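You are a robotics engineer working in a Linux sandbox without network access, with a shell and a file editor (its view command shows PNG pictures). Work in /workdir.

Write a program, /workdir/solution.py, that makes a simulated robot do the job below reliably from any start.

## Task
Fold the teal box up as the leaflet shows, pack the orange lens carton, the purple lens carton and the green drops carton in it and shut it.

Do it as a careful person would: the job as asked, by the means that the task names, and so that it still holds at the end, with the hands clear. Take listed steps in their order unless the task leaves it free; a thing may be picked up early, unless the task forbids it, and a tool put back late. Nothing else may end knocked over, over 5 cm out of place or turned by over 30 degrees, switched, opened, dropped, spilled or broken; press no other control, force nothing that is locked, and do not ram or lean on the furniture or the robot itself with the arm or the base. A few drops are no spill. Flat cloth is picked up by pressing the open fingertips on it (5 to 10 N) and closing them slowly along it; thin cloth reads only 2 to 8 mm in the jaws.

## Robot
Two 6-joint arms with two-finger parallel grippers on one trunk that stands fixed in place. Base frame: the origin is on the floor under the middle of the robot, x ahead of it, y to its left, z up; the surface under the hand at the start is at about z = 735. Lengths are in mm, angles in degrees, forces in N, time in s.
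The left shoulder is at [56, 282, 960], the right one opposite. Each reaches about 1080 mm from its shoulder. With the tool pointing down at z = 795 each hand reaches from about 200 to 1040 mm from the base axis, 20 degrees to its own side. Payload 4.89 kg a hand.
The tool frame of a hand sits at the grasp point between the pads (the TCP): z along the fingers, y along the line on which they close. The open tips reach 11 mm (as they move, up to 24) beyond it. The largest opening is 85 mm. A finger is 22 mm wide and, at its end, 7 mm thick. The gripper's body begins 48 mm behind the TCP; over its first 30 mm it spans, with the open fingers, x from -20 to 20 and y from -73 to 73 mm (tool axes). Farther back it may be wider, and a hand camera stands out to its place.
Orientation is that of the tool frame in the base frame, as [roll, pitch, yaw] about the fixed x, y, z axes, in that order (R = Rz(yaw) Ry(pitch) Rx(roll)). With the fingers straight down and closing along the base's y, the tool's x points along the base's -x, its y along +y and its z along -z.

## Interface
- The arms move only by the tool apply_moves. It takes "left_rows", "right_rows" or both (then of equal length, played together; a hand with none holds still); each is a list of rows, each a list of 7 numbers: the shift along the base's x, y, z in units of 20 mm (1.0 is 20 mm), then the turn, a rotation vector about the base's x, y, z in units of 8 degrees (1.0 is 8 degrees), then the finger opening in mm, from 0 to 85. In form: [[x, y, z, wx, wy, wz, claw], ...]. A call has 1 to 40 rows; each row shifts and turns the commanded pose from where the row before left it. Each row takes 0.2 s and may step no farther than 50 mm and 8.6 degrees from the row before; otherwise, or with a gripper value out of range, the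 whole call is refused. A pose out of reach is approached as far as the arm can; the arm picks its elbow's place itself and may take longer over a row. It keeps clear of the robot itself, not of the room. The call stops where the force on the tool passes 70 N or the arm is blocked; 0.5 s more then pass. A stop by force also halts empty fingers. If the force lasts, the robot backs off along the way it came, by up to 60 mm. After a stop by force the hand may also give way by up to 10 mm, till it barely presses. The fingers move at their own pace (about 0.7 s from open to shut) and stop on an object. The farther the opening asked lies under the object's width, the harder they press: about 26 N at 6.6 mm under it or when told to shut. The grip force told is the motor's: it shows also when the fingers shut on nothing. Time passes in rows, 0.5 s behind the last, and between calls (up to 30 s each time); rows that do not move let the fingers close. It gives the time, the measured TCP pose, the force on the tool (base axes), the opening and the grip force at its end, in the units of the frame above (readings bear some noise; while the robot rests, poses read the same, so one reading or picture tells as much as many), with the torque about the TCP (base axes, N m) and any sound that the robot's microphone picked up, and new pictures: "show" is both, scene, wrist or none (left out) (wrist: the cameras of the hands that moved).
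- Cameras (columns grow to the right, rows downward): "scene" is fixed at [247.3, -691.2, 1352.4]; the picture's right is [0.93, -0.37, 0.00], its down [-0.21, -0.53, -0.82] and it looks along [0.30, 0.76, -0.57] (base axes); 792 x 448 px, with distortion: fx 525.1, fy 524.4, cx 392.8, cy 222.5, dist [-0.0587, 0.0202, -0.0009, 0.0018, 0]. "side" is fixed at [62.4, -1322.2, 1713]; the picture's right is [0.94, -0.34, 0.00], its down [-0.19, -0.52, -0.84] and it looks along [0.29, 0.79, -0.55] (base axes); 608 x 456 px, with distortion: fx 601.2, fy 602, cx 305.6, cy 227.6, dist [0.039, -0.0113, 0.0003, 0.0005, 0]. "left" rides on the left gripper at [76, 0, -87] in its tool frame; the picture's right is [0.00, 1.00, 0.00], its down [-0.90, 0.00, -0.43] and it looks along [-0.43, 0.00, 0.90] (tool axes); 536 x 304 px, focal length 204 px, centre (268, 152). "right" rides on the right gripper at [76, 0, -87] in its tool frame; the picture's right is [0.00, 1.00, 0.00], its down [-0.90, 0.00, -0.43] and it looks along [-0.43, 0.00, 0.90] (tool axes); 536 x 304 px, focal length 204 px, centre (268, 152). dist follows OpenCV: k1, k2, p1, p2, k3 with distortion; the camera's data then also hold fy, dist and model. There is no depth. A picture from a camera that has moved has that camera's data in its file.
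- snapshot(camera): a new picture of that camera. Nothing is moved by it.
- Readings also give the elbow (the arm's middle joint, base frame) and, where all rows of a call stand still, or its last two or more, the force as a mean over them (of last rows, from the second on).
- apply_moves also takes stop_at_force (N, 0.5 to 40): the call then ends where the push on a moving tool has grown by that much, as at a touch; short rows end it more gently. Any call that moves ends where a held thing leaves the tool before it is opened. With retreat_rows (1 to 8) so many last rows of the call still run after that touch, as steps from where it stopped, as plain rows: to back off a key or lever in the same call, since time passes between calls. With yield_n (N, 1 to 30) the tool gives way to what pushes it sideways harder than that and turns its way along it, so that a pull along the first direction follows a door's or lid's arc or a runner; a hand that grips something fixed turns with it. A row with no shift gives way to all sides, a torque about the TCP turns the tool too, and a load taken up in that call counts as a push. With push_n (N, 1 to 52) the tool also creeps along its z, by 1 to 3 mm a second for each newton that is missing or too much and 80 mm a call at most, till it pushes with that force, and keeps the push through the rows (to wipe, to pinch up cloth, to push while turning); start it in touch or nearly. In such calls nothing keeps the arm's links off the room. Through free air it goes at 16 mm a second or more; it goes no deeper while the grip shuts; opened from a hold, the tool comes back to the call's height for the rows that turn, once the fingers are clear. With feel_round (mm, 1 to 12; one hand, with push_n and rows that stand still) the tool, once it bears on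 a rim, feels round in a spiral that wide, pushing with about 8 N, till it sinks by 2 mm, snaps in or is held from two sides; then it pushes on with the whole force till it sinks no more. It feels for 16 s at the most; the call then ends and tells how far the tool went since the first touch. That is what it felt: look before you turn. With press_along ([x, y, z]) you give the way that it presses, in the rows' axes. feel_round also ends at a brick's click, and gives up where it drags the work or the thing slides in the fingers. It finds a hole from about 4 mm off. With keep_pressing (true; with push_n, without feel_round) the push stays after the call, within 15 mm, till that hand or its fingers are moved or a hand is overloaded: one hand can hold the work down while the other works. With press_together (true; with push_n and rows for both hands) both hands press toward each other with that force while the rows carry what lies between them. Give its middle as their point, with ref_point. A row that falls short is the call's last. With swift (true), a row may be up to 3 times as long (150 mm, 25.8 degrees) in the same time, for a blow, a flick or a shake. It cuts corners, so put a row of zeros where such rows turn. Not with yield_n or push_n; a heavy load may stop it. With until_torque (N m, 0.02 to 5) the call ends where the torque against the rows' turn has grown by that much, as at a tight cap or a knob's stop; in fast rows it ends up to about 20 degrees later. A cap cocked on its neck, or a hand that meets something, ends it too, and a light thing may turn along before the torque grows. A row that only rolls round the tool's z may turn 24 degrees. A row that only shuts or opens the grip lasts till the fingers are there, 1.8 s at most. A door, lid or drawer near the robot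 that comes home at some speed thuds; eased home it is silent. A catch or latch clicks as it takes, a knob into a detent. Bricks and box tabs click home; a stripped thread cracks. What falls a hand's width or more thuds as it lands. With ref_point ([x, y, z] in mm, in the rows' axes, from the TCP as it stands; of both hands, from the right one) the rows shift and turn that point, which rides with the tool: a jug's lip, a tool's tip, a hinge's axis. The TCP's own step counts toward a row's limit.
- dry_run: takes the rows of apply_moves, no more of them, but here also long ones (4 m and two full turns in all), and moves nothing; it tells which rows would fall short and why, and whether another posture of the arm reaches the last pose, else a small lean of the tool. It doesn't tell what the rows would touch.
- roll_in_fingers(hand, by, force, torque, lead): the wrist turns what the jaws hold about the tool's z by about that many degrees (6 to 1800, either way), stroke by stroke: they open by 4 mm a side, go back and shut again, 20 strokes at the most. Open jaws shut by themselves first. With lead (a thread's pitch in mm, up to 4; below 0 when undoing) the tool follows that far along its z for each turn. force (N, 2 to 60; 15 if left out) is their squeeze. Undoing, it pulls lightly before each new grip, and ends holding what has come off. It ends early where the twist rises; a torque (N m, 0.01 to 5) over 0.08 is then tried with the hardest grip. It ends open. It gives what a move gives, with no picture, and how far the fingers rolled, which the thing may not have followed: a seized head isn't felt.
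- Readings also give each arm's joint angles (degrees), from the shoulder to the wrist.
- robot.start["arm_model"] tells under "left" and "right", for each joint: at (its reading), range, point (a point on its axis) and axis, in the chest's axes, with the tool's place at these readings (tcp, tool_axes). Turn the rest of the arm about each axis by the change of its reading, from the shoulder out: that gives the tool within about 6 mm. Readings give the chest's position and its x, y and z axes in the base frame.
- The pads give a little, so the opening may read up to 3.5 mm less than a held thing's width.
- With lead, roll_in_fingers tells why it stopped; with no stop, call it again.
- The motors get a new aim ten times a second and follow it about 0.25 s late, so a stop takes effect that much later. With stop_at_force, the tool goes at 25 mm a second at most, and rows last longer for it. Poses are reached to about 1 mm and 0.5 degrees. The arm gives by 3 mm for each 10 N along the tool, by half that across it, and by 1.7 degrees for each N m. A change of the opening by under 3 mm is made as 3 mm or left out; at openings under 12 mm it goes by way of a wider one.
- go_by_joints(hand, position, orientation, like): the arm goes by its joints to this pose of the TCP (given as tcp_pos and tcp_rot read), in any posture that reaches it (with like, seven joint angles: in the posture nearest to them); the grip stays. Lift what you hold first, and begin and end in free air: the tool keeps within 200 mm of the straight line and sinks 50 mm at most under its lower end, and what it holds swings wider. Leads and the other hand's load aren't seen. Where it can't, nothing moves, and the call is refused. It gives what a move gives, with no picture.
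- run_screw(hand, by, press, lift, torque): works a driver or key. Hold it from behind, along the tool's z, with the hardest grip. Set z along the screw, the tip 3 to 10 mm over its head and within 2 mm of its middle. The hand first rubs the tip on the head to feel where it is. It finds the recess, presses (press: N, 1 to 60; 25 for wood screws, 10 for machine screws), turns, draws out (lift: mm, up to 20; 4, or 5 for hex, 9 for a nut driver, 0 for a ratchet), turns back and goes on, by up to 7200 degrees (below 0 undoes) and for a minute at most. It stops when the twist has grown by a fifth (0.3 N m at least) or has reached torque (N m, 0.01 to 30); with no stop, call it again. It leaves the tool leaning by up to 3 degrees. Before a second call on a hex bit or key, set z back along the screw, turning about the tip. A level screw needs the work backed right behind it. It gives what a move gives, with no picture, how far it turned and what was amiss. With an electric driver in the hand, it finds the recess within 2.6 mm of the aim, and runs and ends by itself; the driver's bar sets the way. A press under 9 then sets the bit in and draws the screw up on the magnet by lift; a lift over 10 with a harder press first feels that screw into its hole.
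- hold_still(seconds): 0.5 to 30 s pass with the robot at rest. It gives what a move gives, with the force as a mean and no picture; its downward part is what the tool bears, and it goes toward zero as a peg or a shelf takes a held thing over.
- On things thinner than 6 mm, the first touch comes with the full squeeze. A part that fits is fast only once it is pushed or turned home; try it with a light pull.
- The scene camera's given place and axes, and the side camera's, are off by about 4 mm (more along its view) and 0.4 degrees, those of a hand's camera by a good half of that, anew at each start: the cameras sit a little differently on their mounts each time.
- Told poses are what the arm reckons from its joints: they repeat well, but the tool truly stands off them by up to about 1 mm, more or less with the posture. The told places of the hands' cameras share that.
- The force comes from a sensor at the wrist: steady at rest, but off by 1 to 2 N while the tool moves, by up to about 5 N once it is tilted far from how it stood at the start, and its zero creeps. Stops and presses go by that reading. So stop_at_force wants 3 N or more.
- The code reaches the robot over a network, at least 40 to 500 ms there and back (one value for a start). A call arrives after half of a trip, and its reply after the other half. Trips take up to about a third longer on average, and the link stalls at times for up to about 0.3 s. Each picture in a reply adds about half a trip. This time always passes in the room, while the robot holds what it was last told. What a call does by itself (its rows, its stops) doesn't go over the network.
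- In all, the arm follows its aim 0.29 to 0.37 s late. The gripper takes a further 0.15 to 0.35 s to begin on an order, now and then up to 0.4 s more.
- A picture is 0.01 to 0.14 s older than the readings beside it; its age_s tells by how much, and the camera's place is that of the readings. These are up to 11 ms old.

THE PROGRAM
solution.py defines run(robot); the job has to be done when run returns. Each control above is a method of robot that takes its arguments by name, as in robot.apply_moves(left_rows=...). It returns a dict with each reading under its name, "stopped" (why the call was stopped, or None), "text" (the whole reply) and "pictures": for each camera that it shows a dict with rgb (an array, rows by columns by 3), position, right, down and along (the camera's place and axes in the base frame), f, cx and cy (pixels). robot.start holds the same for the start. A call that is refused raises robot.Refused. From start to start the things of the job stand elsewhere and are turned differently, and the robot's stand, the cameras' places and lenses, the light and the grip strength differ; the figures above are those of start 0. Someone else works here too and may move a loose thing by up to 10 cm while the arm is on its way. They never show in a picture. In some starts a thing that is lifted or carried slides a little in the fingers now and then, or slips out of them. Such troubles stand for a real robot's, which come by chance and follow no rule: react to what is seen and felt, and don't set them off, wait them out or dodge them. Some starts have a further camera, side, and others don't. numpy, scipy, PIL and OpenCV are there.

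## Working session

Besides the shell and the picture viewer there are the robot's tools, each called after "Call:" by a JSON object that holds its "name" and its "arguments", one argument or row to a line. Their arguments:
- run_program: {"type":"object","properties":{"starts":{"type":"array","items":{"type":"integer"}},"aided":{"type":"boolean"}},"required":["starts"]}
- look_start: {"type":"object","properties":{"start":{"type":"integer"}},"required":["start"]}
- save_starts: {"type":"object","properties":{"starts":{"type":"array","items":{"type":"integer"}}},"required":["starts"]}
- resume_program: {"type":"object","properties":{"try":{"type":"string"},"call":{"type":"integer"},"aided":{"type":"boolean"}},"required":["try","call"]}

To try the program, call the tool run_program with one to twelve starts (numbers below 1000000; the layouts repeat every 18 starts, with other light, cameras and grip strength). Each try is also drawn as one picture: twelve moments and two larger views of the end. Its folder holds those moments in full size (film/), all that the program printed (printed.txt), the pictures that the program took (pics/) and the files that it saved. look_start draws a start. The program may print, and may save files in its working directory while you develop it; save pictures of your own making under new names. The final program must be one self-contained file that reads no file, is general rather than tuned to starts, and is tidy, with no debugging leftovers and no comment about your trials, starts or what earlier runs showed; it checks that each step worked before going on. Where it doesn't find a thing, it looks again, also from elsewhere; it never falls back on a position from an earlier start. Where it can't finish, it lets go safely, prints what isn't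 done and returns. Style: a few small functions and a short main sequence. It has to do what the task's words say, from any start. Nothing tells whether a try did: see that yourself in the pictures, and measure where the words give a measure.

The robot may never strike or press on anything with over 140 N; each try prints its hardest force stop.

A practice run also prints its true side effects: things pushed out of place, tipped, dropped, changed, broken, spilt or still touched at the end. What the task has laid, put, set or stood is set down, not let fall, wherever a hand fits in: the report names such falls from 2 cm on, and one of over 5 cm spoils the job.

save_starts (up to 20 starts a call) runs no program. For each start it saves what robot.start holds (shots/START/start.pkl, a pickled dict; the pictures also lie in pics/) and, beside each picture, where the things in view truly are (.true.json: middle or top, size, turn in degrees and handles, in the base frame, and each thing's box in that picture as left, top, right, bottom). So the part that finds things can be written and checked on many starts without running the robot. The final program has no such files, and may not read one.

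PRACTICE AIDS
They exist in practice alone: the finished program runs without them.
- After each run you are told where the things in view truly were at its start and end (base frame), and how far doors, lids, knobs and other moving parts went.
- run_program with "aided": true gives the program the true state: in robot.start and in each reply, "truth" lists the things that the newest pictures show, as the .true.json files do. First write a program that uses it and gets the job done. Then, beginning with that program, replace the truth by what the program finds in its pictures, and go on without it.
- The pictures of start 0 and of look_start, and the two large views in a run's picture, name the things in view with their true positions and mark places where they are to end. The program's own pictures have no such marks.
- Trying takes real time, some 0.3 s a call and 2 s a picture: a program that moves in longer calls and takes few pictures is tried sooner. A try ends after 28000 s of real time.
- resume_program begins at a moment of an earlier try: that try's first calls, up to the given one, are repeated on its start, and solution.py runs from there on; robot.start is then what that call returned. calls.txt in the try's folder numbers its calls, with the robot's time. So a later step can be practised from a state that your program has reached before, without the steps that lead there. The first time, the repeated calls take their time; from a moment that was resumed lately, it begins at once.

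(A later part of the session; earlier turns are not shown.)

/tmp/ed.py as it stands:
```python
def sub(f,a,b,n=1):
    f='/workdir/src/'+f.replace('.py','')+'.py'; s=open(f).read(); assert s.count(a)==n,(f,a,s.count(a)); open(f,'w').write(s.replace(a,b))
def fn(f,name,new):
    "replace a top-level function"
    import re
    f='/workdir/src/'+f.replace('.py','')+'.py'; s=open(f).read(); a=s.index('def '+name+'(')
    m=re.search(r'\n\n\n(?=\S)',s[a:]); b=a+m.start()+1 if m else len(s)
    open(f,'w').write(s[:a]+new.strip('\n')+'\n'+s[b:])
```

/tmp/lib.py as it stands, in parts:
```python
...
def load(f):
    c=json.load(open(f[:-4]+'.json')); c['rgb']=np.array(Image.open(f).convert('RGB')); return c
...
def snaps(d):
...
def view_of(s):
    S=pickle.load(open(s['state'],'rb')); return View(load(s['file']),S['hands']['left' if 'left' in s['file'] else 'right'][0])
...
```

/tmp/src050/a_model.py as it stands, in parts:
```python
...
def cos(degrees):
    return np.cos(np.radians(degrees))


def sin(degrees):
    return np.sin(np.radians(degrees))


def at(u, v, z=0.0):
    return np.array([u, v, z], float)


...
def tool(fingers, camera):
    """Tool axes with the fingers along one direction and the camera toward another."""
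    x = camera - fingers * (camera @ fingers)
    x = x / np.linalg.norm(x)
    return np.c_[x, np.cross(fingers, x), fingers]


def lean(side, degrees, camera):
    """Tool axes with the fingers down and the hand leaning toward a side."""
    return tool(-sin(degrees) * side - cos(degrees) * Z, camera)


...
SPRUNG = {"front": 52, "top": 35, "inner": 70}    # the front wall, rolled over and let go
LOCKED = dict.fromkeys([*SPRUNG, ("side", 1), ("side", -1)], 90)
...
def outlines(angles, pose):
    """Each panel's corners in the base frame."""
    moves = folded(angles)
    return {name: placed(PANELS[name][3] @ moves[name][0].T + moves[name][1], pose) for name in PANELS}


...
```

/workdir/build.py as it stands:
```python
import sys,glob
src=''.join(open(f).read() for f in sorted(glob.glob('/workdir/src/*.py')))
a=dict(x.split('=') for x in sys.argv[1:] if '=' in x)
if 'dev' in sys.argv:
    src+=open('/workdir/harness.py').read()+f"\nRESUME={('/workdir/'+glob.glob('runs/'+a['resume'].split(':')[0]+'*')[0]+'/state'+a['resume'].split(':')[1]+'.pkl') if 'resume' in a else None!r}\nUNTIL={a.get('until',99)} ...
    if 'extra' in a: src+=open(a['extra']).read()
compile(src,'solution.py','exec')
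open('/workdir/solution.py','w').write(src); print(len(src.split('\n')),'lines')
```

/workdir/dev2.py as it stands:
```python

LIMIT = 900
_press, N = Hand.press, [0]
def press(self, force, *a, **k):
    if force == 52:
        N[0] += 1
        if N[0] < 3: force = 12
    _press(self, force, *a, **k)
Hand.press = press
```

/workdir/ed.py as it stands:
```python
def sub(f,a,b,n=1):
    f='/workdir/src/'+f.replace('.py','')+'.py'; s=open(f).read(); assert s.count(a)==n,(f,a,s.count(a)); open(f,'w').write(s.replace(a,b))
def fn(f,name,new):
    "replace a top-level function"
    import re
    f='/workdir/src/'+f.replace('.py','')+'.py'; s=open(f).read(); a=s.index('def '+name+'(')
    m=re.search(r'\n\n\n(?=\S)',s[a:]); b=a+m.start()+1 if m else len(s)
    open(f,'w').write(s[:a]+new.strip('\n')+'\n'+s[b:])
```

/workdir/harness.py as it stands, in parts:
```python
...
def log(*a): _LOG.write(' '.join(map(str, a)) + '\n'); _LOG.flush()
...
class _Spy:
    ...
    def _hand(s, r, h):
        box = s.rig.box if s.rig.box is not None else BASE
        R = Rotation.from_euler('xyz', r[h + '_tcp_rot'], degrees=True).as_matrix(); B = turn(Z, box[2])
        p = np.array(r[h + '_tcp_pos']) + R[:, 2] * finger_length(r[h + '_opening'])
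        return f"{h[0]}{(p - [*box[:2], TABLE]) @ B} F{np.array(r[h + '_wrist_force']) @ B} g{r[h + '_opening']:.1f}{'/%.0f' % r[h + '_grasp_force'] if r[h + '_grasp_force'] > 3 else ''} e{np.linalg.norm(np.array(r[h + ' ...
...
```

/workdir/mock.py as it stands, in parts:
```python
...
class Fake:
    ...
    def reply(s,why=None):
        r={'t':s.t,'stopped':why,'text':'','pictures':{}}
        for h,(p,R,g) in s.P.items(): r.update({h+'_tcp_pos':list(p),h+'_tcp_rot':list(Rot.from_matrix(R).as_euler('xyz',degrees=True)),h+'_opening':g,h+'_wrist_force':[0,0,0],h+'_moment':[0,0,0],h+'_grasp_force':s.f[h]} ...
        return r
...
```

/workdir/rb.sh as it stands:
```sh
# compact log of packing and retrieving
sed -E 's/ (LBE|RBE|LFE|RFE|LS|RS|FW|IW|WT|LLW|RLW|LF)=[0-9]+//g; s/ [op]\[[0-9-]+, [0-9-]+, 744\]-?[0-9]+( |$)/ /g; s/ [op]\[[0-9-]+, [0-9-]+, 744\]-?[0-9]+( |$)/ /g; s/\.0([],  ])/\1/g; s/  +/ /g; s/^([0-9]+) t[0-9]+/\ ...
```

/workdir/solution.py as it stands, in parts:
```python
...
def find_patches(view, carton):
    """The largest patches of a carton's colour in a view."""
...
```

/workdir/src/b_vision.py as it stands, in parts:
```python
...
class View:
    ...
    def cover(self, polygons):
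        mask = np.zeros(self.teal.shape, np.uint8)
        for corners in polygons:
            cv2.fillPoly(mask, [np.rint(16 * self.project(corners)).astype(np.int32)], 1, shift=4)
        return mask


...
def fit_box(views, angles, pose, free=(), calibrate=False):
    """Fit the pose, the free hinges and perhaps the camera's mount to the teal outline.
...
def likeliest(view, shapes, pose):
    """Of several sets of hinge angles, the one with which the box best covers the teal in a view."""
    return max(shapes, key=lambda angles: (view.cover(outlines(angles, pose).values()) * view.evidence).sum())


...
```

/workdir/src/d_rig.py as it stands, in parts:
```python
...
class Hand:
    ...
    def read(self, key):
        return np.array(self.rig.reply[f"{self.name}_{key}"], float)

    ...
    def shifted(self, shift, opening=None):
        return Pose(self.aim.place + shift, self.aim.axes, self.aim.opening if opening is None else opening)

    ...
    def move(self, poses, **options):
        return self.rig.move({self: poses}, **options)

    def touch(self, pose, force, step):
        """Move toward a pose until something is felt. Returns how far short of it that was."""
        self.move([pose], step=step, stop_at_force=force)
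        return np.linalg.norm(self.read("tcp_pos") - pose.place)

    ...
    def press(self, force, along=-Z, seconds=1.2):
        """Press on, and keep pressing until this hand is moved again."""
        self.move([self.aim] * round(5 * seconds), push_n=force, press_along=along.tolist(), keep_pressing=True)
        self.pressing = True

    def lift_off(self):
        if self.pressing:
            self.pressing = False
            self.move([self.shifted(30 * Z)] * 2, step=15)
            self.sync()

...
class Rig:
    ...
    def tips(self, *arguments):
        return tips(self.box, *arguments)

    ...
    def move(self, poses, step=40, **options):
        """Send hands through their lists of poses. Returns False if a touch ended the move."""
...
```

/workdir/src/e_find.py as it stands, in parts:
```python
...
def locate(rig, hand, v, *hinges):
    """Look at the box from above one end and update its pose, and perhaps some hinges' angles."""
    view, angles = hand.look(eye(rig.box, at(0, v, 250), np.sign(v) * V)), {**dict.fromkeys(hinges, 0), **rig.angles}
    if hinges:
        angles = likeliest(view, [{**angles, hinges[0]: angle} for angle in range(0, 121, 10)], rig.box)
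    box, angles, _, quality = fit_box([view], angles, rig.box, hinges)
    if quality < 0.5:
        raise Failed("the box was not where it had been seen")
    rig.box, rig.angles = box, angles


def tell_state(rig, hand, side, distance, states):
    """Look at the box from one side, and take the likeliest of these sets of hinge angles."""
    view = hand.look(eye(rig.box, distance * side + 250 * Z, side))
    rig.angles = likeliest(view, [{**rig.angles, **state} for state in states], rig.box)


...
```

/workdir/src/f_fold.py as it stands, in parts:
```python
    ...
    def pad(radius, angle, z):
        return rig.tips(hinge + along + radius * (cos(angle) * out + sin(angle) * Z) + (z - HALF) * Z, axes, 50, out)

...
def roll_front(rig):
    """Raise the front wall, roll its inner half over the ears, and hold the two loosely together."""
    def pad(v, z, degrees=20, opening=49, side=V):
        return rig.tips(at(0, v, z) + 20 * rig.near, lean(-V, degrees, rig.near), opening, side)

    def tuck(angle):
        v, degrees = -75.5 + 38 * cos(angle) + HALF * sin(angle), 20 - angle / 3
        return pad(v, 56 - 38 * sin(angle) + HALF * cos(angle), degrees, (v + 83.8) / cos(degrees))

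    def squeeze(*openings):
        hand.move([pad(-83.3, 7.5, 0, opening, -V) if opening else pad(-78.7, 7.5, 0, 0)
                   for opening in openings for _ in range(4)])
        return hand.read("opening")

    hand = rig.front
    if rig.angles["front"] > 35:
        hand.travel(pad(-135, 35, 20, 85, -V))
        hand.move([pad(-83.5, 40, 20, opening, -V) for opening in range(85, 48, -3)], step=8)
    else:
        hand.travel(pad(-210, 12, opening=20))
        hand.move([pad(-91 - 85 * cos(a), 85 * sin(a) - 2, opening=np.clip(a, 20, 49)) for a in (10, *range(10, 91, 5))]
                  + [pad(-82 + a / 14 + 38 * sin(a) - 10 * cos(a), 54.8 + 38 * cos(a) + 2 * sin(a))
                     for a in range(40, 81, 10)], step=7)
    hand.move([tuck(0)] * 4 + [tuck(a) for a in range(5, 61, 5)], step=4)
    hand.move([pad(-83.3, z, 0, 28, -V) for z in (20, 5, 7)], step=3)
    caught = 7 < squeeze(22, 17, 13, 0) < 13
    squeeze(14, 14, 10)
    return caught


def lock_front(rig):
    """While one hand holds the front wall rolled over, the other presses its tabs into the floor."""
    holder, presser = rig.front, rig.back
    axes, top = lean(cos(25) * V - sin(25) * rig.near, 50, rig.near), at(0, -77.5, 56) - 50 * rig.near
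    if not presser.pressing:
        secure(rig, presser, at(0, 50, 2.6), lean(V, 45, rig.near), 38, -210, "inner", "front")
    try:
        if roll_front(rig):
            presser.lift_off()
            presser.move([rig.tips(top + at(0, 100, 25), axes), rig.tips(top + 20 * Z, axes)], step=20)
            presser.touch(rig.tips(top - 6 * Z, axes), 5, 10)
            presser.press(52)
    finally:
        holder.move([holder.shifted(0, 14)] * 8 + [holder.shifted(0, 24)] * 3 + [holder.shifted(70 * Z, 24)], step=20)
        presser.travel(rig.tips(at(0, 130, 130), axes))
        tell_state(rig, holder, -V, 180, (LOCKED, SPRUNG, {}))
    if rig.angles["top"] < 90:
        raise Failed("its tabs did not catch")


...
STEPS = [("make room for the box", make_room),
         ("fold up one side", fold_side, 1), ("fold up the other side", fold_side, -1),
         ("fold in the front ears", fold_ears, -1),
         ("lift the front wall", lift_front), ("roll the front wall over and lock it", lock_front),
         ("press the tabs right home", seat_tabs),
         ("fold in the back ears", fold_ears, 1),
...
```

```bash
cd /workdir; cat > /tmp/t5.py <<'EOF'
exec(open('/tmp/lib.py').read())
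from multiprocessing import Pool
jobs=[]
for d in sorted(glob.glob('runs/05[02]_*')+glob.glob('runs/04[67]_*')):
    try: S=snaps(d)
    except Exception as e: continue
    L={int(l.split()[0]):l for l in open(d+'/log.txt') if ' SNAP ' in l}
    for s in S:
        if s['who']=='tell_state' and s['box'] is not None:
            A=dict(re.findall(r' ([A-Z]+)=(-?\d+)',L[s['call']]))
            jobs.append((d,s,A))
def score(view,a,p): return (view.cover(outlines(a,p).values())*view.evidence).sum()
def do(j):
    d,s,A=j; St=pickle.load(open(s['state'],'rb')); v=view_of(s); lock='LID' not in A or int(A['LID'])<20
    states=(LOCKED,SPRUNG,{}) if lock else [{"back": a, "lid": a, "flap": a} for a in (90, 86, 80, 70, 60, 52)]
    rng=np.random.default_rng(s['call']); out=[]
    for k in range(2):
        p=s['box']+(np.r_[rng.uniform(-6,6),rng.choice([-10,10]),rng.uniform(-3,3)] if k else 0)
        shapes=[{**St['angles'],**x} for x in states]
        old=np.argmax([score(v,a,p) for a in shapes])
        F=[fit_box([v],a,p) for a in shapes]; sc=np.array([score(v,a,f[0]) for a,f in zip(shapes,F)])
        out.append(f"old {old} new {sc.argmax()} {np.int32(sc-sc.max())[:3]} q{np.int32([100*f[3] for f in F[:3]])}")
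    return f"{'L' if lock else 'S'} {d[5:8]}_{d[14:]} "+(f"FW={A.get('FW')}" if lock else f"BW={A.get('BW')} LID={A.get('LID')}")+' '+' | '.join(out)
R=sorted(Pool(2).map(do,jobs))
print('\n'.join(R))
EOF
time python3 /tmp/t5.py > /tmp/t5.out; wc -l /tmp/t5.out; sed -E 's/  +/ /g; s/\[ /[/g' /tmp/t5.out | awk 'NR%3==0 || /FW=5|old [1-9]|new [1-9]/' | cut -c1-130
```

```text
53 /tmp/t5.out
L 046_25 FW=90 old 0 new 0 [0 -1091 -13488] q[76 61 46] | old 0 new 0 [0 -3763 -13488] q[76 29 46]
L 046_26 FW=52 old 1 new 1 [-11 0 -10127] q[54 82 49] | old 1 new 1 [-1633 0 -10199] q[33 82 48]
L 046_26 FW=52 old 1 new 1 [-88 0 -10371] q[53 84 47] | old 0 new 1 [-88 0 -10423] q[53 84 47]
L 046_26 FW=52 old 1 new 1 [-121 0 -10562] q[55 82 47] | old 0 new 1 [-144 0 -10564] q[54 83 48]
L 046_26 FW=52 old 1 new 1 [-127 0 -10282] q[54 84 49] | old 1 new 1 [-1705 0 -10239] q[33 83 49]
L 046_26 FW=52 old 1 new 1 [-214 0 -10346] q[52 83 50] | old 0 new 1 [-233 0 -10427] q[52 82 49]
L 046_30 FW=90 old 0 new 0 [0 -1175 -13454] q[76 62 45] | old 0 new 0 [0 -3902 -13460] q[76 30 45]
L 047_22 FW=90 old 0 new 0 [0 -1080 -13313] q[75 63 48] | old 0 new 0 [0 -1080 -13241] q[75 64 48]
L 047_26 FW=90 old 0 new 0 [0 -1208 -14041] q[73 72 47] | old 0 new 0 [0 -1208 -14044] q[73 72 47]
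L 047_29 FW=90 old 0 new 0 [0 -1209 -13097] q[78 69 48] | old 0 new 0 [0 -1209 -13000] q[78 69 50]
L 047_34 FW=90 old 0 new 0 [0 -1165 -13826] q[74 64 47] | old 0 new 0 [0 -1169 -13813] q[75 63 47]
L 050_37 FW=52 old 1 new 1 [-475 0 -11119] q[51 83 45] | old 1 new 1 [-1244 0 -10431] q[30 83 49]
L 050_37 FW=52 old 1 new 1 [-1847 0 -10679] q[28 83 51] | old 1 new 1 [-2292 0 -10679] q[29 83 51]
L 050_37 FW=52 old 1 new 1 [-1851 0 -10938] q[28 83 50] | old 0 new 1 [-663 0 -10946] q[49 84 49]
L 050_38 FW=90 old 0 new 0 [0 -1256 -13339] q[78 64 45] | old 0 new 0 [0 -3866 -13344] q[78 30 45]
L 050_43 FW=90 old 0 new 0 [0 -1247 -13943] q[74 68 46] | old 0 new 0 [0 -1204 -13943] q[74 67 46]
L 050_48 FW=90 old 0 new 0 [0 -1068 -13094] q[68 63 48] | old 0 new 0 [0 -3560 -13084] q[68 29 48]
L 050_53 FW=90 old 0 new 0 [0 -1093 -13430] q[78 61 44] | old 0 new 0 [0 -1091 -13430] q[78 60 44]
S 046_30 BW=88 LID=93 old 0 new 0 [0 -508 -2637] q[62 56 54] | old 0 new 0 [0 -508 -2637] q[62 56 54]
S 047_23 BW=88 LID=93 old 0 new 0 [0 -624 -2615] q[69 59 56] | old 0 new 0 [0 -624 -2615] q[68 59 56]
S 047_27 BW=88 LID=93 old 0 new 0 [0 -476 -2416] q[68 57 56] | old 0 new 0 [0 -495 -2416] q[66 56 55]
S 047_31 BW=88 LID=92 old 0 new 0 [0 -477 -2634] q[64 55 55] | old 0 new 0 [0 -485 -2634] q[64 54 55]
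S 050_43 BW=88 LID=92 old 0 new 0 [0 -669 -2864] q[63 57 53] | old 0 new 0 [0 -609 -2864] q[64 57 53]
real	6m4.013s
user	11m25.898s
sys	0m0.670s
```

```bash
cd /workdir; cat > /tmp/e5.py <<'EOF'
exec(open('/workdir/ed.py').read())
fn('b_vision','likeliest','''
def coverage(view, angles, pose):
    """How many pixels of teal the box would cover in a view, less those of the table."""
    return (view.cover(outlines(angles, pose).values()) * view.evidence).sum()
''')
sub('e_find','''        angles = likeliest(view, [{**angles, hinges[0]: angle} for angle in range(0, 121, 10)], rig.box)
''','''        shapes = [{**angles, hinges[0]: angle} for angle in range(0, 121, 10)]
        angles = max(shapes, key=lambda shape: coverage(view, shape, rig.box))
''')
sub('e_find','''    rig.angles = likeliest(view, [{**rig.angles, **state} for state in states], rig.box)
''','''    fits = [fit_box([view], {**rig.angles, **state}, rig.box) for state in states]
    rig.box, rig.angles, _, _ = max(fits, key=lambda fit: coverage(view, fit[1], fit[0]) + 3000 * fit[3])
''')
EOF
python3 /tmp/e5.py; grep -n likeliest src/*.py; python3 build.py dev resume=050_start37:168 until=7 extra=dev2.py
```

```text
src/e_find.py:56:    """Look at the box from one side, and take the likeliest of these sets of hinge angles."""
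1354 lines
```

Call:
{"name": "resume_program", "arguments": {
  "try": "050_start37",
  "call": 168,
  "aided": true
}}

```text
start 37: the program ran to its end; ended at 908 s after 150 calls; force stops 0; side effects: parcel is still touched; picture: runs/053_start37/film.png
truly, at the start (base frame, mm): teal box middle [454.0, 60.0, 736.0], turned 33.0 degrees; orange lens carton middle [705.0, -192.0, 744.0], turned 29.0 degrees; teal box inside top [453.0, 61.0, 738.0], turned 33.0 degrees; purple lens carton middle [427.0, -228.0, 744.0], turned -87.0 degrees; green drops carton middle [545.0, -234.0, 744.0], turned 116.0 degrees; teal box right side middle [541.0, 116.0, 736.0], turned to -0.0 degrees (shut 90.0, open 0.0); teal box right front ear middle [598.0, 25.0, 736.0], turned to -0.0 degrees (shut 90.0, open 0.0); teal box front wall middle [512.0, -31.0, 736.0], turned to -0.0 degrees (shut 90.0, open 0.0); teal box right back ear middle [482.0, 206.0, 736.0], turned to 0.0 degrees (shut 90.0, open 0.0); teal box wall top middle [528.0, -56.0, 736.0], turned to -0.0 degrees (shut 90.0, open 0.0); teal box back wall middle [395.0, 151.0, 736.0], turned to -0.0 degrees (shut 90.0, open 0.0); teal box inner wall middle [544.0, -81.0, 736.0], turned to -0.0 degrees (shut 90.0, open 0.0); teal box left side middle [367.0, 4.0, 736.0], turned to -0.0 degrees (shut 90.0, open 0.0); teal box left front ear middle [425.0, -86.0, 736.0], turned to -0.0 degrees (shut 90.0, open 0.0); teal box right lid wing middle [416.0, 290.0, 736.0], turned to 0.0 degrees (shut 90.0, open 0.0); teal box left back ear middle [309.0, 95.0, 736.0], turned to 0.0 degrees (shut 90.0, open 0.0)
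truly, at the end (base frame, mm): teal box middle [498.0, -25.0, 736.0], turned 5.0 degrees; orange lens carton middle [765.0, -283.0, 744.0], turned 90.0 degrees; teal box inside top [498.0, -23.0, 738.0], turned 5.0 degrees; purple lens carton middle [415.0, -390.0, 744.0], turned 90.0 degrees; green drops carton middle [536.0, -389.0, 744.0], turned -90.0 degrees; teal box back wall middle [489.0, 83.0, 737.0], turned to 0.8 degrees (shut 90.0, open 0.0); teal box inner wall middle [505.0, -113.0, 792.0], turned to 74.1 degrees (shut 90.0, open 0.0); teal box wall top middle [507.0, -138.0, 782.0], turned to 38.5 degrees (shut 90.0, open 0.0); teal box left front ear middle [454.0, -108.0, 766.0], turned to 87.4 degrees (shut 90.0, open 0.0); teal box front wall middle [506.0, -122.0, 758.0], turned to 52.2 degrees (shut 90.0, open 0.0); teal box left back ear middle [408.0, 76.0, 762.0], turned to -5.1 degrees (shut 90.0, open 0.0); teal box right back ear middle [571.0, 89.0, 762.0], turned to -5.6 degrees (shut 90.0, open 0.0); teal box right front ear middle [554.0, -100.0, 766.0], turned to 87.5 degrees (shut 90.0, open 0.0); teal box left side middle [419.0, -31.0, 763.0], turned to 84.1 degrees (shut 90.0, open 0.0); teal box right side middle [577.0, -18.0, 763.0], turned to 84.3 degrees (shut 90.0, open 0.0); teal box lid middle [481.0, 186.0, 737.0], turned to -0.9 degrees (shut 90.0, open 0.0)
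truly, parts that move: teal box right side turns from 90 (shut) to 0 (open) degrees: -0 at the start, -0 to 88.3 on the way, 84.3 at the end; teal box right front ear turns from 90 (shut) to 0 (open) degrees: -0 at the start, -0 to 90.9 on the way, 87.5 at the end; teal box front wall turns from 90 (shut) to 0 (open) degrees: -0 at the start, -0 to 90.6 on the way, 52.2 at the end; teal box right back ear turns from 90 (shut) to 0 (open) degrees: 0 at the start, -5.7 to 0 on the way, -5.6 at the end; teal box wall top turns from 90 (shut) to 0 (open) degrees: -0 at the start, -0 to 69.7 on the way, 38.5 at the end; teal box back wall turns from 90 (shut) to 0 (open) degrees: -0 at the start, -1.4 to 0.8 on the way, 0.8 at the end; teal box inner wall turns from 90 (shut) to 0 (open) degrees: -0 at the start, -0 to 126.1 on the way, 74.1 at the end; teal box left side turns from 90 (shut) to 0 (open) degrees: -0 at the start, -0 to 88.3 on the way, 84.1 at the end
Could not roll the front wall over and lock it: its tabs did not catch
Could not roll the front wall over and lock it: its tabs did not catch
Could not roll the front wall over and lock it: its tabs did not catch
Could not roll the front wall over and lock it: its tabs did not catch
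EXCEPTION  apply_moves
    if r['t'] > LIMIT: raise RuntimeError('time limit')
                       ^^^^^^^^^^^^^^^^^^^^^^^^^^^^^^^^
RuntimeError: time limit
```

```bash
cd /workdir; cat runs/053_start37/log.txt | sed -E 's/ [opg]\[[0-9-]+, [0-9-]+, 744\]-?[0-9]+//g; s/ (LBE|RBE|LFE|RFE|LS|RS)=-?[0-9]+//g; s/\.0([],  ])/\1/g; s/  +/ /g' | grep -v "travel<\|lift_off<\|survey\|withdraw\|SNAP left\|<pin" | tail -n +11 | cut -c1-110
```

```text
180 t512 touch<lock_front:1077 l[ 50.1 -78.4 64.4] F[-1.6 -4.7 1.7] g0.0/30 e14.5 TOUCH
181 t514 press<lock_front:1078 l[ 50.5 -78.9 63.2] F[-3.7 -3.4 10.8] g0.0/30 e1.4 
182 t518 lock_front:1080 r[-19.6 -78.4 77. ] F[-0.2 0.2 -0.1] g23.6 e0.9 
186 SNAP right [493, -24, 737] 3 FW=52 IW=74 WT=35
 fit_box [494.5 -38.6 3.2] q0.56 1.6s
 fit_box [494.1 -25.2 3.2] q0.83 1.1s
 fit_box [494.1 -25.7 3.2] q0.48 1.8s
### Could not roll the front wall over and lock it: its tabs did not catch
196 SNAP right [493, -24, 737] 3 FW=52 IW=74 WT=35
199 SNAP right [493, -24, 737] 3 FW=52 IW=74 WT=35
 fit_box [492.1 -23.8 3. ] q0.73 4.0s
205 SNAP right [493, -24, 736] 3 FW=52 IW=74 WT=35
 fit_box [494.4 -24.4 3.2] q0.89 inner=68.9 front=50.5 2.3s
207 t589 roll_front:1054 r[-19.9 -60.9 48.6] F[-0.2 -0.2 0.3] g49.7 e0.4 
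208 t594 roll_front:1060 r[-19.8 -68.6 25.4] F[1.3 1.5 1.1] g28.8 e1.8 LEFT
209 t595 roll_front:1060 r[-19.8 -69.5 24.7] F[0.7 1.7 2.8] g28.4 e1 
210 t598 roll_front:1061 r[-19.8 -69.1 6.3] F[ 0.1 2.4 -0.3] g28.4 e0.8 
211 t602 squeeze:1047 r[-20. -77.8 7.1] F[-0. 4.7 0.9] g9.2/38 e1 
212 t605 squeeze:1047 r[-19.9 -77.6 6.9] F[ 0.5 3.1 -0.6] g10.8 e0.9 
214 t609 lock_front:1076 l[ 49.6 -77.4 76.8] F[-2.2 -2.7 0.1] g0.0/29 e0.8 
215 t611 touch<lock_front:1077 l[ 50. -77.6 63.2] F[-1.5 -2.5 0.4] g0.0/30 e13.2 TOUCH
216 t613 press<lock_front:1078 l[ 50.1 -77.9 62.1] F[-4.6 -1.6 11.9] g0.0/29 e1.3 
217 t617 lock_front:1080 r[-19.3 -78.9 77. ] F[0. 0.5 0.3] g23.6 e1.2 
221 SNAP right [493, -26, 736] 4 FW=52 IW=74 WT=36
 fit_box [495.1 -42.7 4.4] q0.56 2.3s
 fit_box [494.2 -27.3 4.5] q0.83 1.9s
 fit_box [494.1 -25.9 4.4] q0.82 1.9s
### Could not roll the front wall over and lock it: its tabs did not catch
231 SNAP right [493, -26, 736] 4 FW=52 IW=74 WT=36
234 SNAP right [493, -26, 736] 4 FW=52 IW=74 WT=36
 fit_box [491.8 -25.7 4.2] q0.71 4.8s
240 SNAP right [493, -26, 736] 4 FW=52 IW=74 WT=36
 fit_box [494.5 -27.3 4.4] q0.87 inner=71.2 front=51.6 1.5s
242 t689 roll_front:1054 r[-20.2 -60.5 47.8] F[0.3 0.2 0.1] g48.8 e0.6 
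243 t694 roll_front:1060 r[-20.5 -68.6 26.9] F[0.7 1.5 2.6] g28.4 e3.3 LEFT
244 t695 roll_front:1060 r[-19.1 -69.9 23.6] F[0.7 3.3 2.1] g28.4 e1 
245 t697 roll_front:1061 r[-19. -69.2 5.5] F[-1. 2. 0.2] g28.4 e1.9 
246 t701 squeeze:1047 r[-19. -77.3 6.3] F[1.7 8.1 1.1] g9.2/38 e2 
247 t704 squeeze:1047 r[-19.7 -77.9 6.4] F[-0.6 4.1 0.2] g10.8 e1.2 
249 t709 lock_front:1076 l[ 50.5 -77.8 76.3] F[-1.8 -3. 0.1] g0.0/31 e0.8 
250 t710 touch<lock_front:1077 l[ 50.6 -77.4 63.3] F[-1.8 -3.5 -0.3] g0.0/31 e13.4 TOUCH
251 t712 press<lock_front:1078 l[ 51.3 -78. 60.5] F[-13.6 0. 50.1] g0.0/30 e3.6 
252 t718 lock_front:1080 r[-18.3 -78.9 76.7] F[-0.2 0.2 0.5] g23.6 e2.1 
256 SNAP right [496, -29, 737] 4 FW=52 IW=74 WT=38
 fit_box [496.6 -26.1 3.4] q0.29 1.6s
 fit_box [497.4 -29.8 4.2] q0.85 0.9s
 fit_box [497.3 -29.5 4.2] q0.86 0.9s
### Could not roll the front wall over and lock it: its tabs did not catch
266 SNAP right [496, -29, 737] 4 FW=52 IW=74 WT=38
269 SNAP right [496, -29, 737] 4 FW=52 IW=74 WT=38
 fit_box [495.2 -28.5 3.9] q0.74 3.8s
275 SNAP right [497, -29, 736] 4 FW=52 IW=74 WT=38
 fit_box [497.7 -29.6 4.1] q0.88 inner=74.8 front=51 1.2s
277 t787 roll_front:1054 r[-20.1 -60.1 48.1] F[-0.8 -0. 1.5] g49.1 e0.5 
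278 t792 roll_front:1060 r[-19.9 -68.6 26.4] F[-0. 1. 7.3] g28.8/3 e2.8 
279 t794 roll_front:1061 r[-20.6 -68.9 6.1] F[-0.6 2.7 -0.1] g28.4 e1.3 
280 t797 squeeze:1047 r[-20.4 -75.9 7.2] F[-1.5 1.8 -0.5] g12.8 e2.9 LEFT
281 t799 squeeze:1047 r[-20.1 -77.7 7.1] F[-0.9 4.2 0.8] g9.2/38 e1.1 
282 t802 squeeze:1047 r[-20.1 -77.5 7.7] F[-1. 3. 0.1] g10.4 e0.7 
284 t806 lock_front:1076 l[ 50. -77.6 76.4] F[-2.3 -3. 0.2] g0.0/31 e0.5 
285 t808 touch<lock_front:1077 l[ 50. -78. 64.3] F[-1.8 -3.8 0.9] g0.0/30 e14.4 TOUCH
286 t810 press<lock_front:1078 l[ 51. -79. 60.1] F[-12.9 -0.9 49.5] g0.0/31 e4.9 
287 t814 lock_front:1080 r[-19.9 -78. 78.4] F[0.1 0.4 0.7] g23.6 e0.6 
291 SNAP right [497, -24, 737] 5 FW=52 IW=74 WT=39
 fit_box [498.8 -39.1 4.7] q0.57 2.9s
 fit_box [498. -25.6 4.6] q0.85 1.4s
 fit_box [497.9 -24.5 4.6] q0.85 1.1s
### Could not roll the front wall over and lock it: its tabs did not catch
301 SNAP right [497, -24, 737] 5 FW=52 IW=74 WT=39
304 SNAP right [497, -24, 737] 5 FW=52 IW=74 WT=39
 fit_box [495.6 -23.5 4.5] q0.73 4.2s
310 SNAP right [497, -25, 736] 5 FW=52 IW=74 WT=39
 fit_box [498. -26.3 4.6] q0.86 inner=75.7 front=51.9 2.1s
312 t887 roll_front:1054 r[-19.6 -60.3 48.9] F[0.6 0.1 2. ] g49.1 e0.7 
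313 t892 roll_front:1060 r[-20. -67.2 24.8] F[1.3 1.9 0.9] g29.2 e2.4 LEFT
314 t894 roll_front:1060 r[-20.2 -69.1 23.5] F[-0.6 4. 1.9] g29.2 e0.5 
315 t896 roll_front:1061 r[-20. -69.3 6.2] F[-0.7 2.4 0.4] g28.8 e0.9 
316 t900 squeeze:1047 r[-19.8 -76.7 7. ] F[-0.1 8.9 0.7] g9.2/38 e2 
Traceback (most recent call last):
 File "solution.py", line 1074, in lock_front
 if roll_front(rig):
 ~~~~~~~~~~^^^^^
 File "solution.py", line 1063, in roll_front
 squeeze(14, 14, 10)
 ~~~~~~~^^^^^^^^^^^^
 File "solution.py", line 1047, in squeeze
 hand.move([pad(-83.3, 7.5, 0, opening, -V) if opening else pad(-78.7, 7.5, 0, 0)
 ~~~~~~~~~^^^^^^^^^^^^^^^^^^^^^^^^^^^^^^^^^^^^^^^^^^^^^^^^^^^^^^^^^^^^^^^^^^^^^^^
 File "solution.py", line 516, in move
 return self.rig.move({self: poses}, **options)
 ~~~~~~~~~~~~~^^^^^^^^^^^^^^^^^^^^^^^^^^
 File "solution.py", line 599, in move
 self.reply = self.robot.apply_moves(**rows, **options)
 ~~~~~~~~~~~~~~~~~~~~~~^^^^^^^^^^^^^^^^^^^
 File "solution.py", line 1289, in apply_moves
 if r['t'] > LIMIT: raise RuntimeError('time limit')
 ^^^^^^^^^^^^^^^^^^^^^^^^^^^^^^^^
RuntimeError: time limit

During handling of the above exception, another exception occurred:

Traceback (most recent call last):
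 File "solution.py", line 1337, in run
 if not attempt(rig, *step): print('Not done:', step[0]); return
 ~~~~~~~^^^^^^^^^^^^
 File "solution.py", line 1239, in attempt
 step(rig, *arguments)
 ~~~~^^^^^^^^^^^^^^^^^
 File "solution.py", line 1080, in lock_front
 holder.move([holder.shifted(0, 14)] * 8 + [holder.shifted(0, 24)] * 3 + [holder.shifted(70 * Z, 24)], step=20
 ~~~~~~~~~~~^^^^^^^^^^^^^^^^^^^^^^^^^^^^^^^^^^^^^^^^^^^^^^^^^^^^^^^^^^^^^^^^^^^^^^^^^^^^^^^^^^^^^^^^^^^^^^^^^^
 File "solution.py", line 516, in move
 return self.rig.move({self: poses}, **options)
 ~~~~~~~~~~~~~^^^^^^^^^^^^^^^^^^^^^^^^^^
 File "solution.py", line 599, in move
 self.reply = self.robot.apply_moves(**rows, **options)
 ~~~~~~~~~~~~~~~~~~~~~~^^^^^^^^^^^^^^^^^^^
 File "solution.py", line 1289, in apply_moves
 if r['t'] > LIMIT: raise RuntimeError('time limit')
 ^^^^^^^^^^^^^^^^^^^^^^^^^^^^^^^^
RuntimeError: time limit

### EXCEPTION apply_moves
 if r['t'] > LIMIT: raise RuntimeError('time limit')
 ^^^^^^^^^^^^^^^^^^^^^^^^^^^^^^^^
RuntimeError: time limit
```

```bash
cd /workdir; cat > dev2.py <<'EOF'

LIMIT = 700
WATCH = ('lock_front',)
def lock_front(rig):
    holder, presser = rig.front, rig.back
    axes, top = lean(cos(25) * V - sin(25) * rig.near, 50, rig.near), at(0, -77, 56) - 50 * rig.near
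    def go():
        if 'click' in rig.reply['text']: raise RuntimeError('click')
    if roll_front(rig):
        presser.lift_off()
        presser.move([rig.tips(top + at(0, 100, 25), axes), rig.tips(top + 20 * Z, axes)], step=20)
        presser.touch(rig.tips(top - 6 * Z, axes), 5, 10)
        for f in (20, 30):
            presser.press(f); go()
        holder.move([holder.shifted(0, 14)] * 8); go()
        holder.move([holder.shifted(0, 24)] * 3 + [holder.shifted(70 * Z, 24)], step=20); go()
        holder.move([rig.tips(at(0, -76, 75) + 20 * rig.near, tool(-Z, rig.near))] * 5)
        holder.touch(rig.tips(at(0, -76, 50) + 20 * rig.near, tool(-Z, rig.near)), 5, 10); go()
        for f in (8, 16, 24, 32, 40, 50):
            holder.press(f); log(rig.robot._hand(rig.reply, 'left')); go()
    raise RuntimeError('stop')
STEPS[5] = ('lock', lock_front)
EOF
python3 build.py dev resume=050_start37:168 extra=dev2.py; cat > tl.sh <<'EOF'
# usage: tl.sh run n [width]
grep -v "^ *File\|^    [a-z~]\|^ *[~^]*$\|^ *[~^]\+" runs/$1/log.txt | awk '/^Traceback/{exit} {print}' | sed -E 's/ [opg]\[[0-9-]+, [0-9-]+, 744\]-?[0-9]+//g; s/ (LBE|RBE|LFE|RFE|LS|RS)=-?[0-9]+//g; s/\.0([],  ])/\1/g; s/  +/ /g; s/:[0-9]+ / /; s/^[0-9]+ t[0-9]+ //' | tail -$2 | cut -c1-${3:-120}
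EOF
```

```text
1367 lines
```

Call:
{"name": "resume_program", "arguments": {
  "try": "050_start37",
  "call": 168,
  "aided": true
}}

```text
start 37: the program ran to its end; ended at 520 s after 17 calls; force stops 0; side effects: parcel roll is still touched; parcel inner is still touched; picture: runs/054_start37/film.png
truly, at the start (base frame, mm): teal box middle [454.0, 60.0, 736.0], turned 33.0 degrees; orange lens carton middle [705.0, -192.0, 744.0], turned 29.0 degrees; teal box inside top [453.0, 61.0, 738.0], turned 33.0 degrees; purple lens carton middle [427.0, -228.0, 744.0], turned -87.0 degrees; green drops carton middle [545.0, -234.0, 744.0], turned 116.0 degrees; teal box right side middle [541.0, 116.0, 736.0], turned to -0.0 degrees (shut 90.0, open 0.0); teal box right front ear middle [598.0, 25.0, 736.0], turned to -0.0 degrees (shut 90.0, open 0.0); teal box front wall middle [512.0, -31.0, 736.0], turned to -0.0 degrees (shut 90.0, open 0.0); teal box right back ear middle [482.0, 206.0, 736.0], turned to 0.0 degrees (shut 90.0, open 0.0); teal box wall top middle [528.0, -56.0, 736.0], turned to -0.0 degrees (shut 90.0, open 0.0); teal box back wall middle [395.0, 151.0, 736.0], turned to -0.0 degrees (shut 90.0, open 0.0); teal box inner wall middle [544.0, -81.0, 736.0], turned to -0.0 degrees (shut 90.0, open 0.0); teal box left side middle [367.0, 4.0, 736.0], turned to -0.0 degrees (shut 90.0, open 0.0); teal box left front ear middle [425.0, -86.0, 736.0], turned to -0.0 degrees (shut 90.0, open 0.0); teal box right lid wing middle [416.0, 290.0, 736.0], turned to 0.0 degrees (shut 90.0, open 0.0); teal box left back ear middle [309.0, 95.0, 736.0], turned to 0.0 degrees (shut 90.0, open 0.0)
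truly, at the end (base frame, mm): teal box middle [496.0, -29.0, 737.0], turned 1.0 degrees; orange lens carton middle [765.0, -283.0, 744.0], turned 90.0 degrees; teal box inside top [496.0, -27.0, 739.0], turned 1.0 degrees; purple lens carton middle [415.0, -390.0, 744.0], turned 90.0 degrees; green drops carton middle [536.0, -389.0, 744.0], turned -90.0 degrees; teal box inner wall middle [497.0, -103.0, 764.0], turned to 99.2 degrees (shut 90.0, open 0.0); teal box front wall middle [497.0, -111.0, 763.0], turned to 90.0 degrees (shut 90.0, open 0.0); teal box left front ear middle [450.0, -108.0, 764.0], turned to 89.6 degrees (shut 90.0, open 0.0); teal box wall top middle [497.0, -107.0, 790.0], turned to 79.9 degrees (shut 90.0, open 0.0); teal box right front ear middle [545.0, -107.0, 764.0], turned to 89.6 degrees (shut 90.0, open 0.0); teal box right side middle [573.0, -28.0, 764.0], turned to 88.8 degrees (shut 90.0, open 0.0); teal box left side middle [419.0, -30.0, 764.0], turned to 88.8 degrees (shut 90.0, open 0.0); teal box right back ear middle [574.0, 80.0, 764.0], turned to -5.7 degrees (shut 90.0, open 0.0); teal box back wall middle [494.0, 79.0, 738.0], turned to -0.5 degrees (shut 90.0, open 0.0); teal box left back ear middle [415.0, 77.0, 764.0], turned to -5.2 degrees (shut 90.0, open 0.0); teal box right lid wing middle [585.0, 187.0, 737.0], turned to 0.0 degrees (shut 90.0, open 0.0)
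truly, parts that move: teal box right side turns from 90 (shut) to 0 (open) degrees: -0 at the start, -0 to 88.8 on the way, 88.8 at the end; teal box right front ear turns from 90 (shut) to 0 (open) degrees: -0 at the start, -0 to 90 on the way, 89.6 at the end; teal box front wall turns from 90 (shut) to 0 (open) degrees: -0 at the start, -0 to 90.5 on the way, 90 at the end; teal box right back ear turns from 90 (shut) to 0 (open) degrees: 0 at the start, -5.7 to 0 on the way, -5.7 at the end; teal box wall top turns from 90 (shut) to 0 (open) degrees: -0 at the start, -0 to 79.9 on the way, 79.9 at the end; teal box back wall turns from 90 (shut) to 0 (open) degrees: -0 at the start, -0.5 to 0.8 on the way, -0.5 at the end; teal box inner wall turns from 90 (shut) to 0 (open) degrees: -0 at the start, -0 to 124.5 on the way, 99.2 at the end; teal box left side turns from 90 (shut) to 0 (open) degrees: -0 at the start, -0 to 88.8 on the way, 88.8 at the end
EXCEPTION     if 'click' in rig.reply['text']: raise RuntimeError('click')
                                     ^^^^^^^^^^^^^^^^^^^^^^^^^^^
RuntimeError: click
```

```bash
cd /workdir; bash tl.sh 054_start37 36
```

```text
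===== 5 lock state 168
travel<roll_front r[ -19.8 -219.2 8.4] F[0. 1. 1.5] g20 e0.3 
roll_front r[-18.9 -79.5 72.8] F[-0.9 0. 3. ] g49.1 e1.4 
roll_front r[-19. -64. 55.8] F[-0.4 0.7 4.3] g49.7 e1.2 
roll_front r[-18.6 -67.1 26.2] F[1.7 1.9 0. ] g30.1/5 e3.4 LEFT
roll_front r[-19.2 -67.3 26.5] F[1.5 2.8 1.8] g28.8 e3.5 LEFT
roll_front r[-19.3 -69.3 25. ] F[1.6 3.3 5.3] g28.8 e1.4 
roll_front r[-20. -69.2 5.9] F[0.7 3.7 0.2] g28.8 e1.2 
squeeze r[-20.4 -75.3 3. ] F[3. 1. 0.8] g14.4/4 e5.4 LEFT
squeeze r[-21. -77.5 7.5] F[ 2.4 2.2 -0.8] g9.2/38 e1.6 LEFT
squeeze r[-20.9 -77.6 7.4] F[-3. 5.3 2.5] g9.2/38 e1.4 
squeeze r[-19.9 -77.6 7.2] F[0.5 3.5 0.5] g9.2/7 e0.6 
lift_off<lock_front l[-2.2 51. 22. ] F[-1.4 -3. -0.4] g0.0/30 e14.2 
lock_front l[ 50. -77.8 75.7] F[-1.4 -3.1 0. ] g0.0/30 e0.9 
 > [496, -29, 737] 1 FW=90 IW=120 WT=60
touch<lock_front l[ 50.1 -78.4 64.2] F[-1.6 -4.2 1.1] g0.0/30 e14.3 TOUCH
 > [496, -29, 737] 1 FW=90 IW=119 WT=60
press<lock_front l[ 50.8 -78.5 62.3] F[-5.1 -3.7 18.9] g0.0/30 e2.2 
 > [496, -29, 737] 1 FW=90 IW=118 WT=61
press<lock_front l[ 50.9 -78.1 59.7] F[-6.8 -2.7 28.3] g0.0/30 e5 
 > [496, -29, 737] 1 FW=90 IW=102 WT=78
lock_front r[-19.9 -78.1 7.6] F[0. 0.2 0.4] g14 e0.2 heard: click, click
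 > [496, -29, 737] 1 FW=90 IW=99 WT=80
```

```bash
cd /workdir; for d in runs/0[1-4]*; do [ -f $d/log.txt ] || continue; awk -v d=${d#runs/} '/ [lr]\[.* g[0-9]/ && $3!~/lock_front|lift_off|travel/ {match($0,/ g[0-9.\/]+/); g=substr($0,RSTART,RLENGTH)} /press<lock_front/{match($0,/F\[[^]]*\]/); f=substr($0,RSTART,RLENGTH); n=split(f,a," "); c=($0~/click/); getline; if($0~/^ +>/) getline; printf "%s%s F%d %s%s; ", substr(d,1,3) "_" substr(d,10), g, a[n], c?"C":"-", ($0~/click/)?"c":""}' $d/log.txt; done | fold -w 200 | cut -c1-200 | tail -22
```

```text
041_2 g11.2/4 F1 C; 042_2 g10.0 F25 -; 042_2 g10.0 F27 -; 043_2 g11.6/4 F28 C; 044_1 g10.8 F29 -; 044_1 g10.4 F30 C; 044_15 g9.3/7 F26 -c; 044_17 g9.1/8 F28 -c; 046_18 g11.2/4 F3 C; 046_21 g9.6/8 F26 
-c; 046_25 g11.2/5 F29 C; 046_26 g9.2/22 F28 -; 046_26 g10.5 F29 -; 046_26 g10.5 F29 -; 046_26 g10.5 F30 -; 046_26 g11.2 F29 -; 046_30 g11.3/4 F29 C; 046_35 g9.9/6 F27 C; 047_21 g10.4/4 F42 C; 047_22 
g9.2/10 F41 -c; 047_23 g9.1/6 F42 C; 047_24 g10.8/5 F3 C; 047_26 g10.9/5 F43 C; 047_27 g10.0/6 F44 C; 047_28 g11.1/5 F42 C; 047_29 g9.9/7 F42 C; 047_31 g10.8/4 F0 C; 047_32 g10.7/3 F43 C; 047_34 g10.4
/5 F42 C; 
```

```bash
cd /workdir; cat > /tmp/e6.py <<'EOF'
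exec(open('/workdir/ed.py').read())
sub('f_fold','''    def squeeze(*openings):
        hand.move([pad(-83.3, 7.5, 0, opening, -V) if opening else pad(-78.7, 7.5, 0, 0)
                   for opening in openings for _ in range(4)])
        return hand.read("opening")

''','')
sub('f_fold','''    caught = 7 < squeeze(22, 17, 13, 0) < 13
    squeeze(14, 14, 10)
    return caught
''','''    hand.move([pad(-83.3, 7.5, 0, opening, -V) for opening in np.repeat((22, 17, 13), 4)] + [pad(-78.7, 7.5, 0, 0)] * 4)
    return 7 < hand.read("opening") < 13
''')
sub('f_fold','and hold the two loosely together','and pinch the two together')
sub('f_fold','at(0, -77.5, 56) - 50 * rig.near','at(0, -77, 56) - 50 * rig.near')
EOF
python3 /tmp/e6.py
cat > dev2.py <<'EOF'

LIMIT = 700
WATCH = ('lock_front',)
EOF
python3 build.py dev resume=050_start37:168 until=7 extra=dev2.py
```

```text
1342 lines
```

Call:
{"name": "resume_program", "arguments": {
  "try": "050_start37",
  "call": 168,
  "aided": true
}}

```text
start 37: the program ran to its end; ended at 546 s after 24 calls; force stops 0; side effects: none; picture: runs/055_start37/film.png
truly, at the start (base frame, mm): teal box middle [454.0, 60.0, 736.0], turned 33.0 degrees; orange lens carton middle [705.0, -192.0, 744.0], turned 29.0 degrees; teal box inside top [453.0, 61.0, 738.0], turned 33.0 degrees; purple lens carton middle [427.0, -228.0, 744.0], turned -87.0 degrees; green drops carton middle [545.0, -234.0, 744.0], turned 116.0 degrees; teal box right side middle [541.0, 116.0, 736.0], turned to -0.0 degrees (shut 90.0, open 0.0); teal box right front ear middle [598.0, 25.0, 736.0], turned to -0.0 degrees (shut 90.0, open 0.0); teal box front wall middle [512.0, -31.0, 736.0], turned to -0.0 degrees (shut 90.0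, open 0.0); teal box right back ear middle [482.0, 206.0, 736.0], turned to 0.0 degrees (shut 90.0, open 0.0); teal box wall top middle [528.0, -56.0, 736.0], turned to -0.0 degrees (shut 90.0, open 0.0); teal box back wall middle [395.0, 151.0, 736.0], turned to -0.0 degrees (shut 90.0, open 0.0); teal box inner wall middle [544.0, -81.0, 736.0], turned to -0.0 degrees (shut 90.0, open 0.0); teal box left side middle [367.0, 4.0, 736.0], turned to -0.0 degrees (shut 90.0, open 0.0); teal box left front ear middle [425.0, -86.0, 736.0], turned to -0.0 degrees (shut 90.0, open 0.0); teal box right lid wing middle [416.0, 290.0, 736.0], turned to 0.0 degrees (shut 90.0, open 0.0); teal box left back ear middle [309.0, 95.0, 736.0], turned to 0.0 degrees (shut 90.0, open 0.0)
truly, at the end (base frame, mm): teal box middle [498.0, -30.0, 737.0], turned 1.0 degrees; orange lens carton middle [765.0, -283.0, 744.0], turned 90.0 degrees; teal box inside top [498.0, -29.0, 738.0], turned 1.0 degrees; purple lens carton middle [415.0, -390.0, 744.0], turned 90.0 degrees; green drops carton middle [536.0, -389.0, 744.0], turned -90.0 degrees; teal box wall top middle [499.0, -109.0, 789.0], turned to 93.4 degrees (shut 90.0, open 0.0); teal box front wall middle [499.0, -112.0, 763.0], turned to 89.5 degrees (shut 90.0, open 0.0); teal box inner wall middle [499.0, -105.0, 763.0], turned to 85.8 degrees (shut 90.0, open 0.0); teal box left front ear middle [452.0, -109.0, 763.0], turned to 89.6 degrees (shut 90.0, open 0.0); teal box right front ear middle [547.0, -108.0, 763.0], turned to 89.6 degrees (shut 90.0, open 0.0); teal box left side middle [422.0, -31.0, 763.0], turned to 89.8 degrees (shut 90.0, open 0.0); teal box right side middle [575.0, -30.0, 763.0], turned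 to 89.8 degrees (shut 90.0, open 0.0); teal box back wall middle [497.0, 78.0, 737.0], turned to -0.0 degrees (shut 90.0, open 0.0); teal box left back ear middle [418.0, 76.0, 763.0], turned to -5.2 degrees (shut 90.0, open 0.0); teal box right back ear middle [577.0, 78.0, 763.0], turned to -5.7 degrees (shut 90.0, open 0.0); teal box lid middle [496.0, 181.0, 736.0], turned to 0.0 degrees (shut 90.0, open 0.0)
truly, parts that move: teal box right side turns from 90 (shut) to 0 (open) degrees: -0 at the start, -0 to 89.8 on the way, 89.8 at the end; teal box right front ear turns from 90 (shut) to 0 (open) degrees: -0 at the start, -0 to 90.3 on the way, 89.6 at the end; teal box front wall turns from 90 (shut) to 0 (open) degrees: -0 at the start, -0 to 90.5 on the way, 89.5 at the end; teal box right back ear turns from 90 (shut) to 0 (open) degrees: 0 at the start, -5.7 to 0 on the way, -5.7 at the end; teal box wall top turns from 90 (shut) to 0 (open) degrees: -0 at the start, -0 to 94.8 on the way, 93.4 at the end; teal box back wall turns from 90 (shut) to 0 (open) degrees: -0 at the start, -1.7 to 0.5 on the way, -0 at the end; teal box inner wall turns from 90 (shut) to 0 (open) degrees: -0 at the start, -0 to 125.7 on the way, 85.8 at the end; teal box left side turns from 90 (shut) to 0 (open) degrees: -0 at the start, -0 to 89.8 on the way, 89.8 at the end
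```

```bash
cd /workdir; bash tl.sh 055_start37 60 | tail -n +8 | grep -v "travel<"
```

```text
roll_front r[-19.5 -68.6 7.1] F[0.1 3.1 0.8] g26.8 e0.9 
roll_front r[-20.4 -77.3 6.4] F[-1.2 6.1 0.5] g9.2/29 e1.7 
lift_off<lock_front l[-2.3 50.8 21.9] F[-1.9 -3.1 -0.7] g0.0/30 e14.3 
lock_front l[ 49.8 -77.1 76. ] F[-1.4 -3.2 0.4] g0.0/30 e0.2 
 > [496, -30, 737] 1 FW=90 IW=120 WT=59
touch<lock_front l[ 50.3 -77.4 63.3] F[-2.1 -1.9 0.2] g0.0/30 e13.4 TOUCH
 > [497, -30, 737] 1 FW=90 IW=120 WT=60
press<lock_front l[ 51.2 -78.7 61.3] F[-13.1 -0.7 49.9] g0.0/30 e2.9 
 > [497, -30, 738] 1 FW=90 IW=117 WT=62
lock_front r[-21.1 -78.9 77.2] F[-0.2 0.5 0.2] g23.9 e1.1 heard: click, click
 > [498, -30, 738] 1 BW=-2 FW=90 IW=86 WT=95
lift_off<lock_front l[ 50.2 -77.5 66.6] F[-1.6 -3.3 -0.4] g0.0/30 e26.8 
185 SNAP right [498, -31, 737] 0 FW=90 IW=86 WT=94
 fit_box [498.5 -32.7 0.4] q0.75 1.2s
 fit_box [498.6 -20.7 0.3] q0.70 1.8s
 fit_box [498.7 -40.8 0.1] q0.49 2.0s
===== 6 press the tabs right home state 185
188 SNAP right [498, -31, 737] 0 FW=90 IW=86 WT=94
 fit_box [498.3 -32.7 0.4] q0.78 1.6s
touch<pin r[ -0.3 -76.1 55.8] F[0.4 0.2 2. ] g0.0/28 e5.8 TOUCH
press<pin r[ 0.1 -74.9 55.1] F[-9.9 -4.7 43.9] g0.0/28 e1.4 
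lift_off<seat_tabs r[ -0.1 -75.3 67.9] F[-0.2 0.4 0.4] g0.0/27 e17.9 
===== end 192
```

```bash
cd /workdir; python3 build.py; awk 'length>120{print FILENAME": "FNR": "length": "$0}' src/*.py; python3 -m pyflakes solution.py 2>&1 | head
```

```text
1248 lines
src/b_vision.py: 186: 122:     for patch, (corners, flip) in product(find_patches(view, carton), ((upright, 0), (upright, 180), (upright[::-1], 0))):
src/c_place.py: 49: 122:     for name, works in ((front, [(-120, 0), (120, 0), (0, -230), (0, 215)]), (back, [(-110, 230), (110, 230), (0, 340)])):
python3.13: No module named pyflakes
```

```bash
cd /workdir; cat > /tmp/e7.py <<'EOF'
exec(open('/workdir/ed.py').read())
sub('b_vision','''    for patch, (corners, flip) in product(find_patches(view, carton), ((upright, 0), (upright, 180), (upright[::-1], 0))):
''','''    ways = (upright, 0), (upright, 180), (upright[::-1], 0)
    for patch, (corners, flip) in product(find_patches(view, carton), ways):
''')
sub('c_place','''    for name, works in ((front, [(-120, 0), (120, 0), (0, -230), (0, 215)]), (back, [(-110, 230), (110, 230), (0, 340)])):
''','''    for name, works in ((front, [(-120, 0), (120, 0), (0, -230), (0, 215)]),
                        (back, [(-110, 230), (110, 230), (0, 340)])):
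''')
EOF
python3 /tmp/e7.py; python3 build.py; python3 mock.py | tail -2; grep -c "DEV HARNESS" solution.py
```

```text
1250 lines
The box is folded, packed and shut.
t 822.1999999999995
0
```

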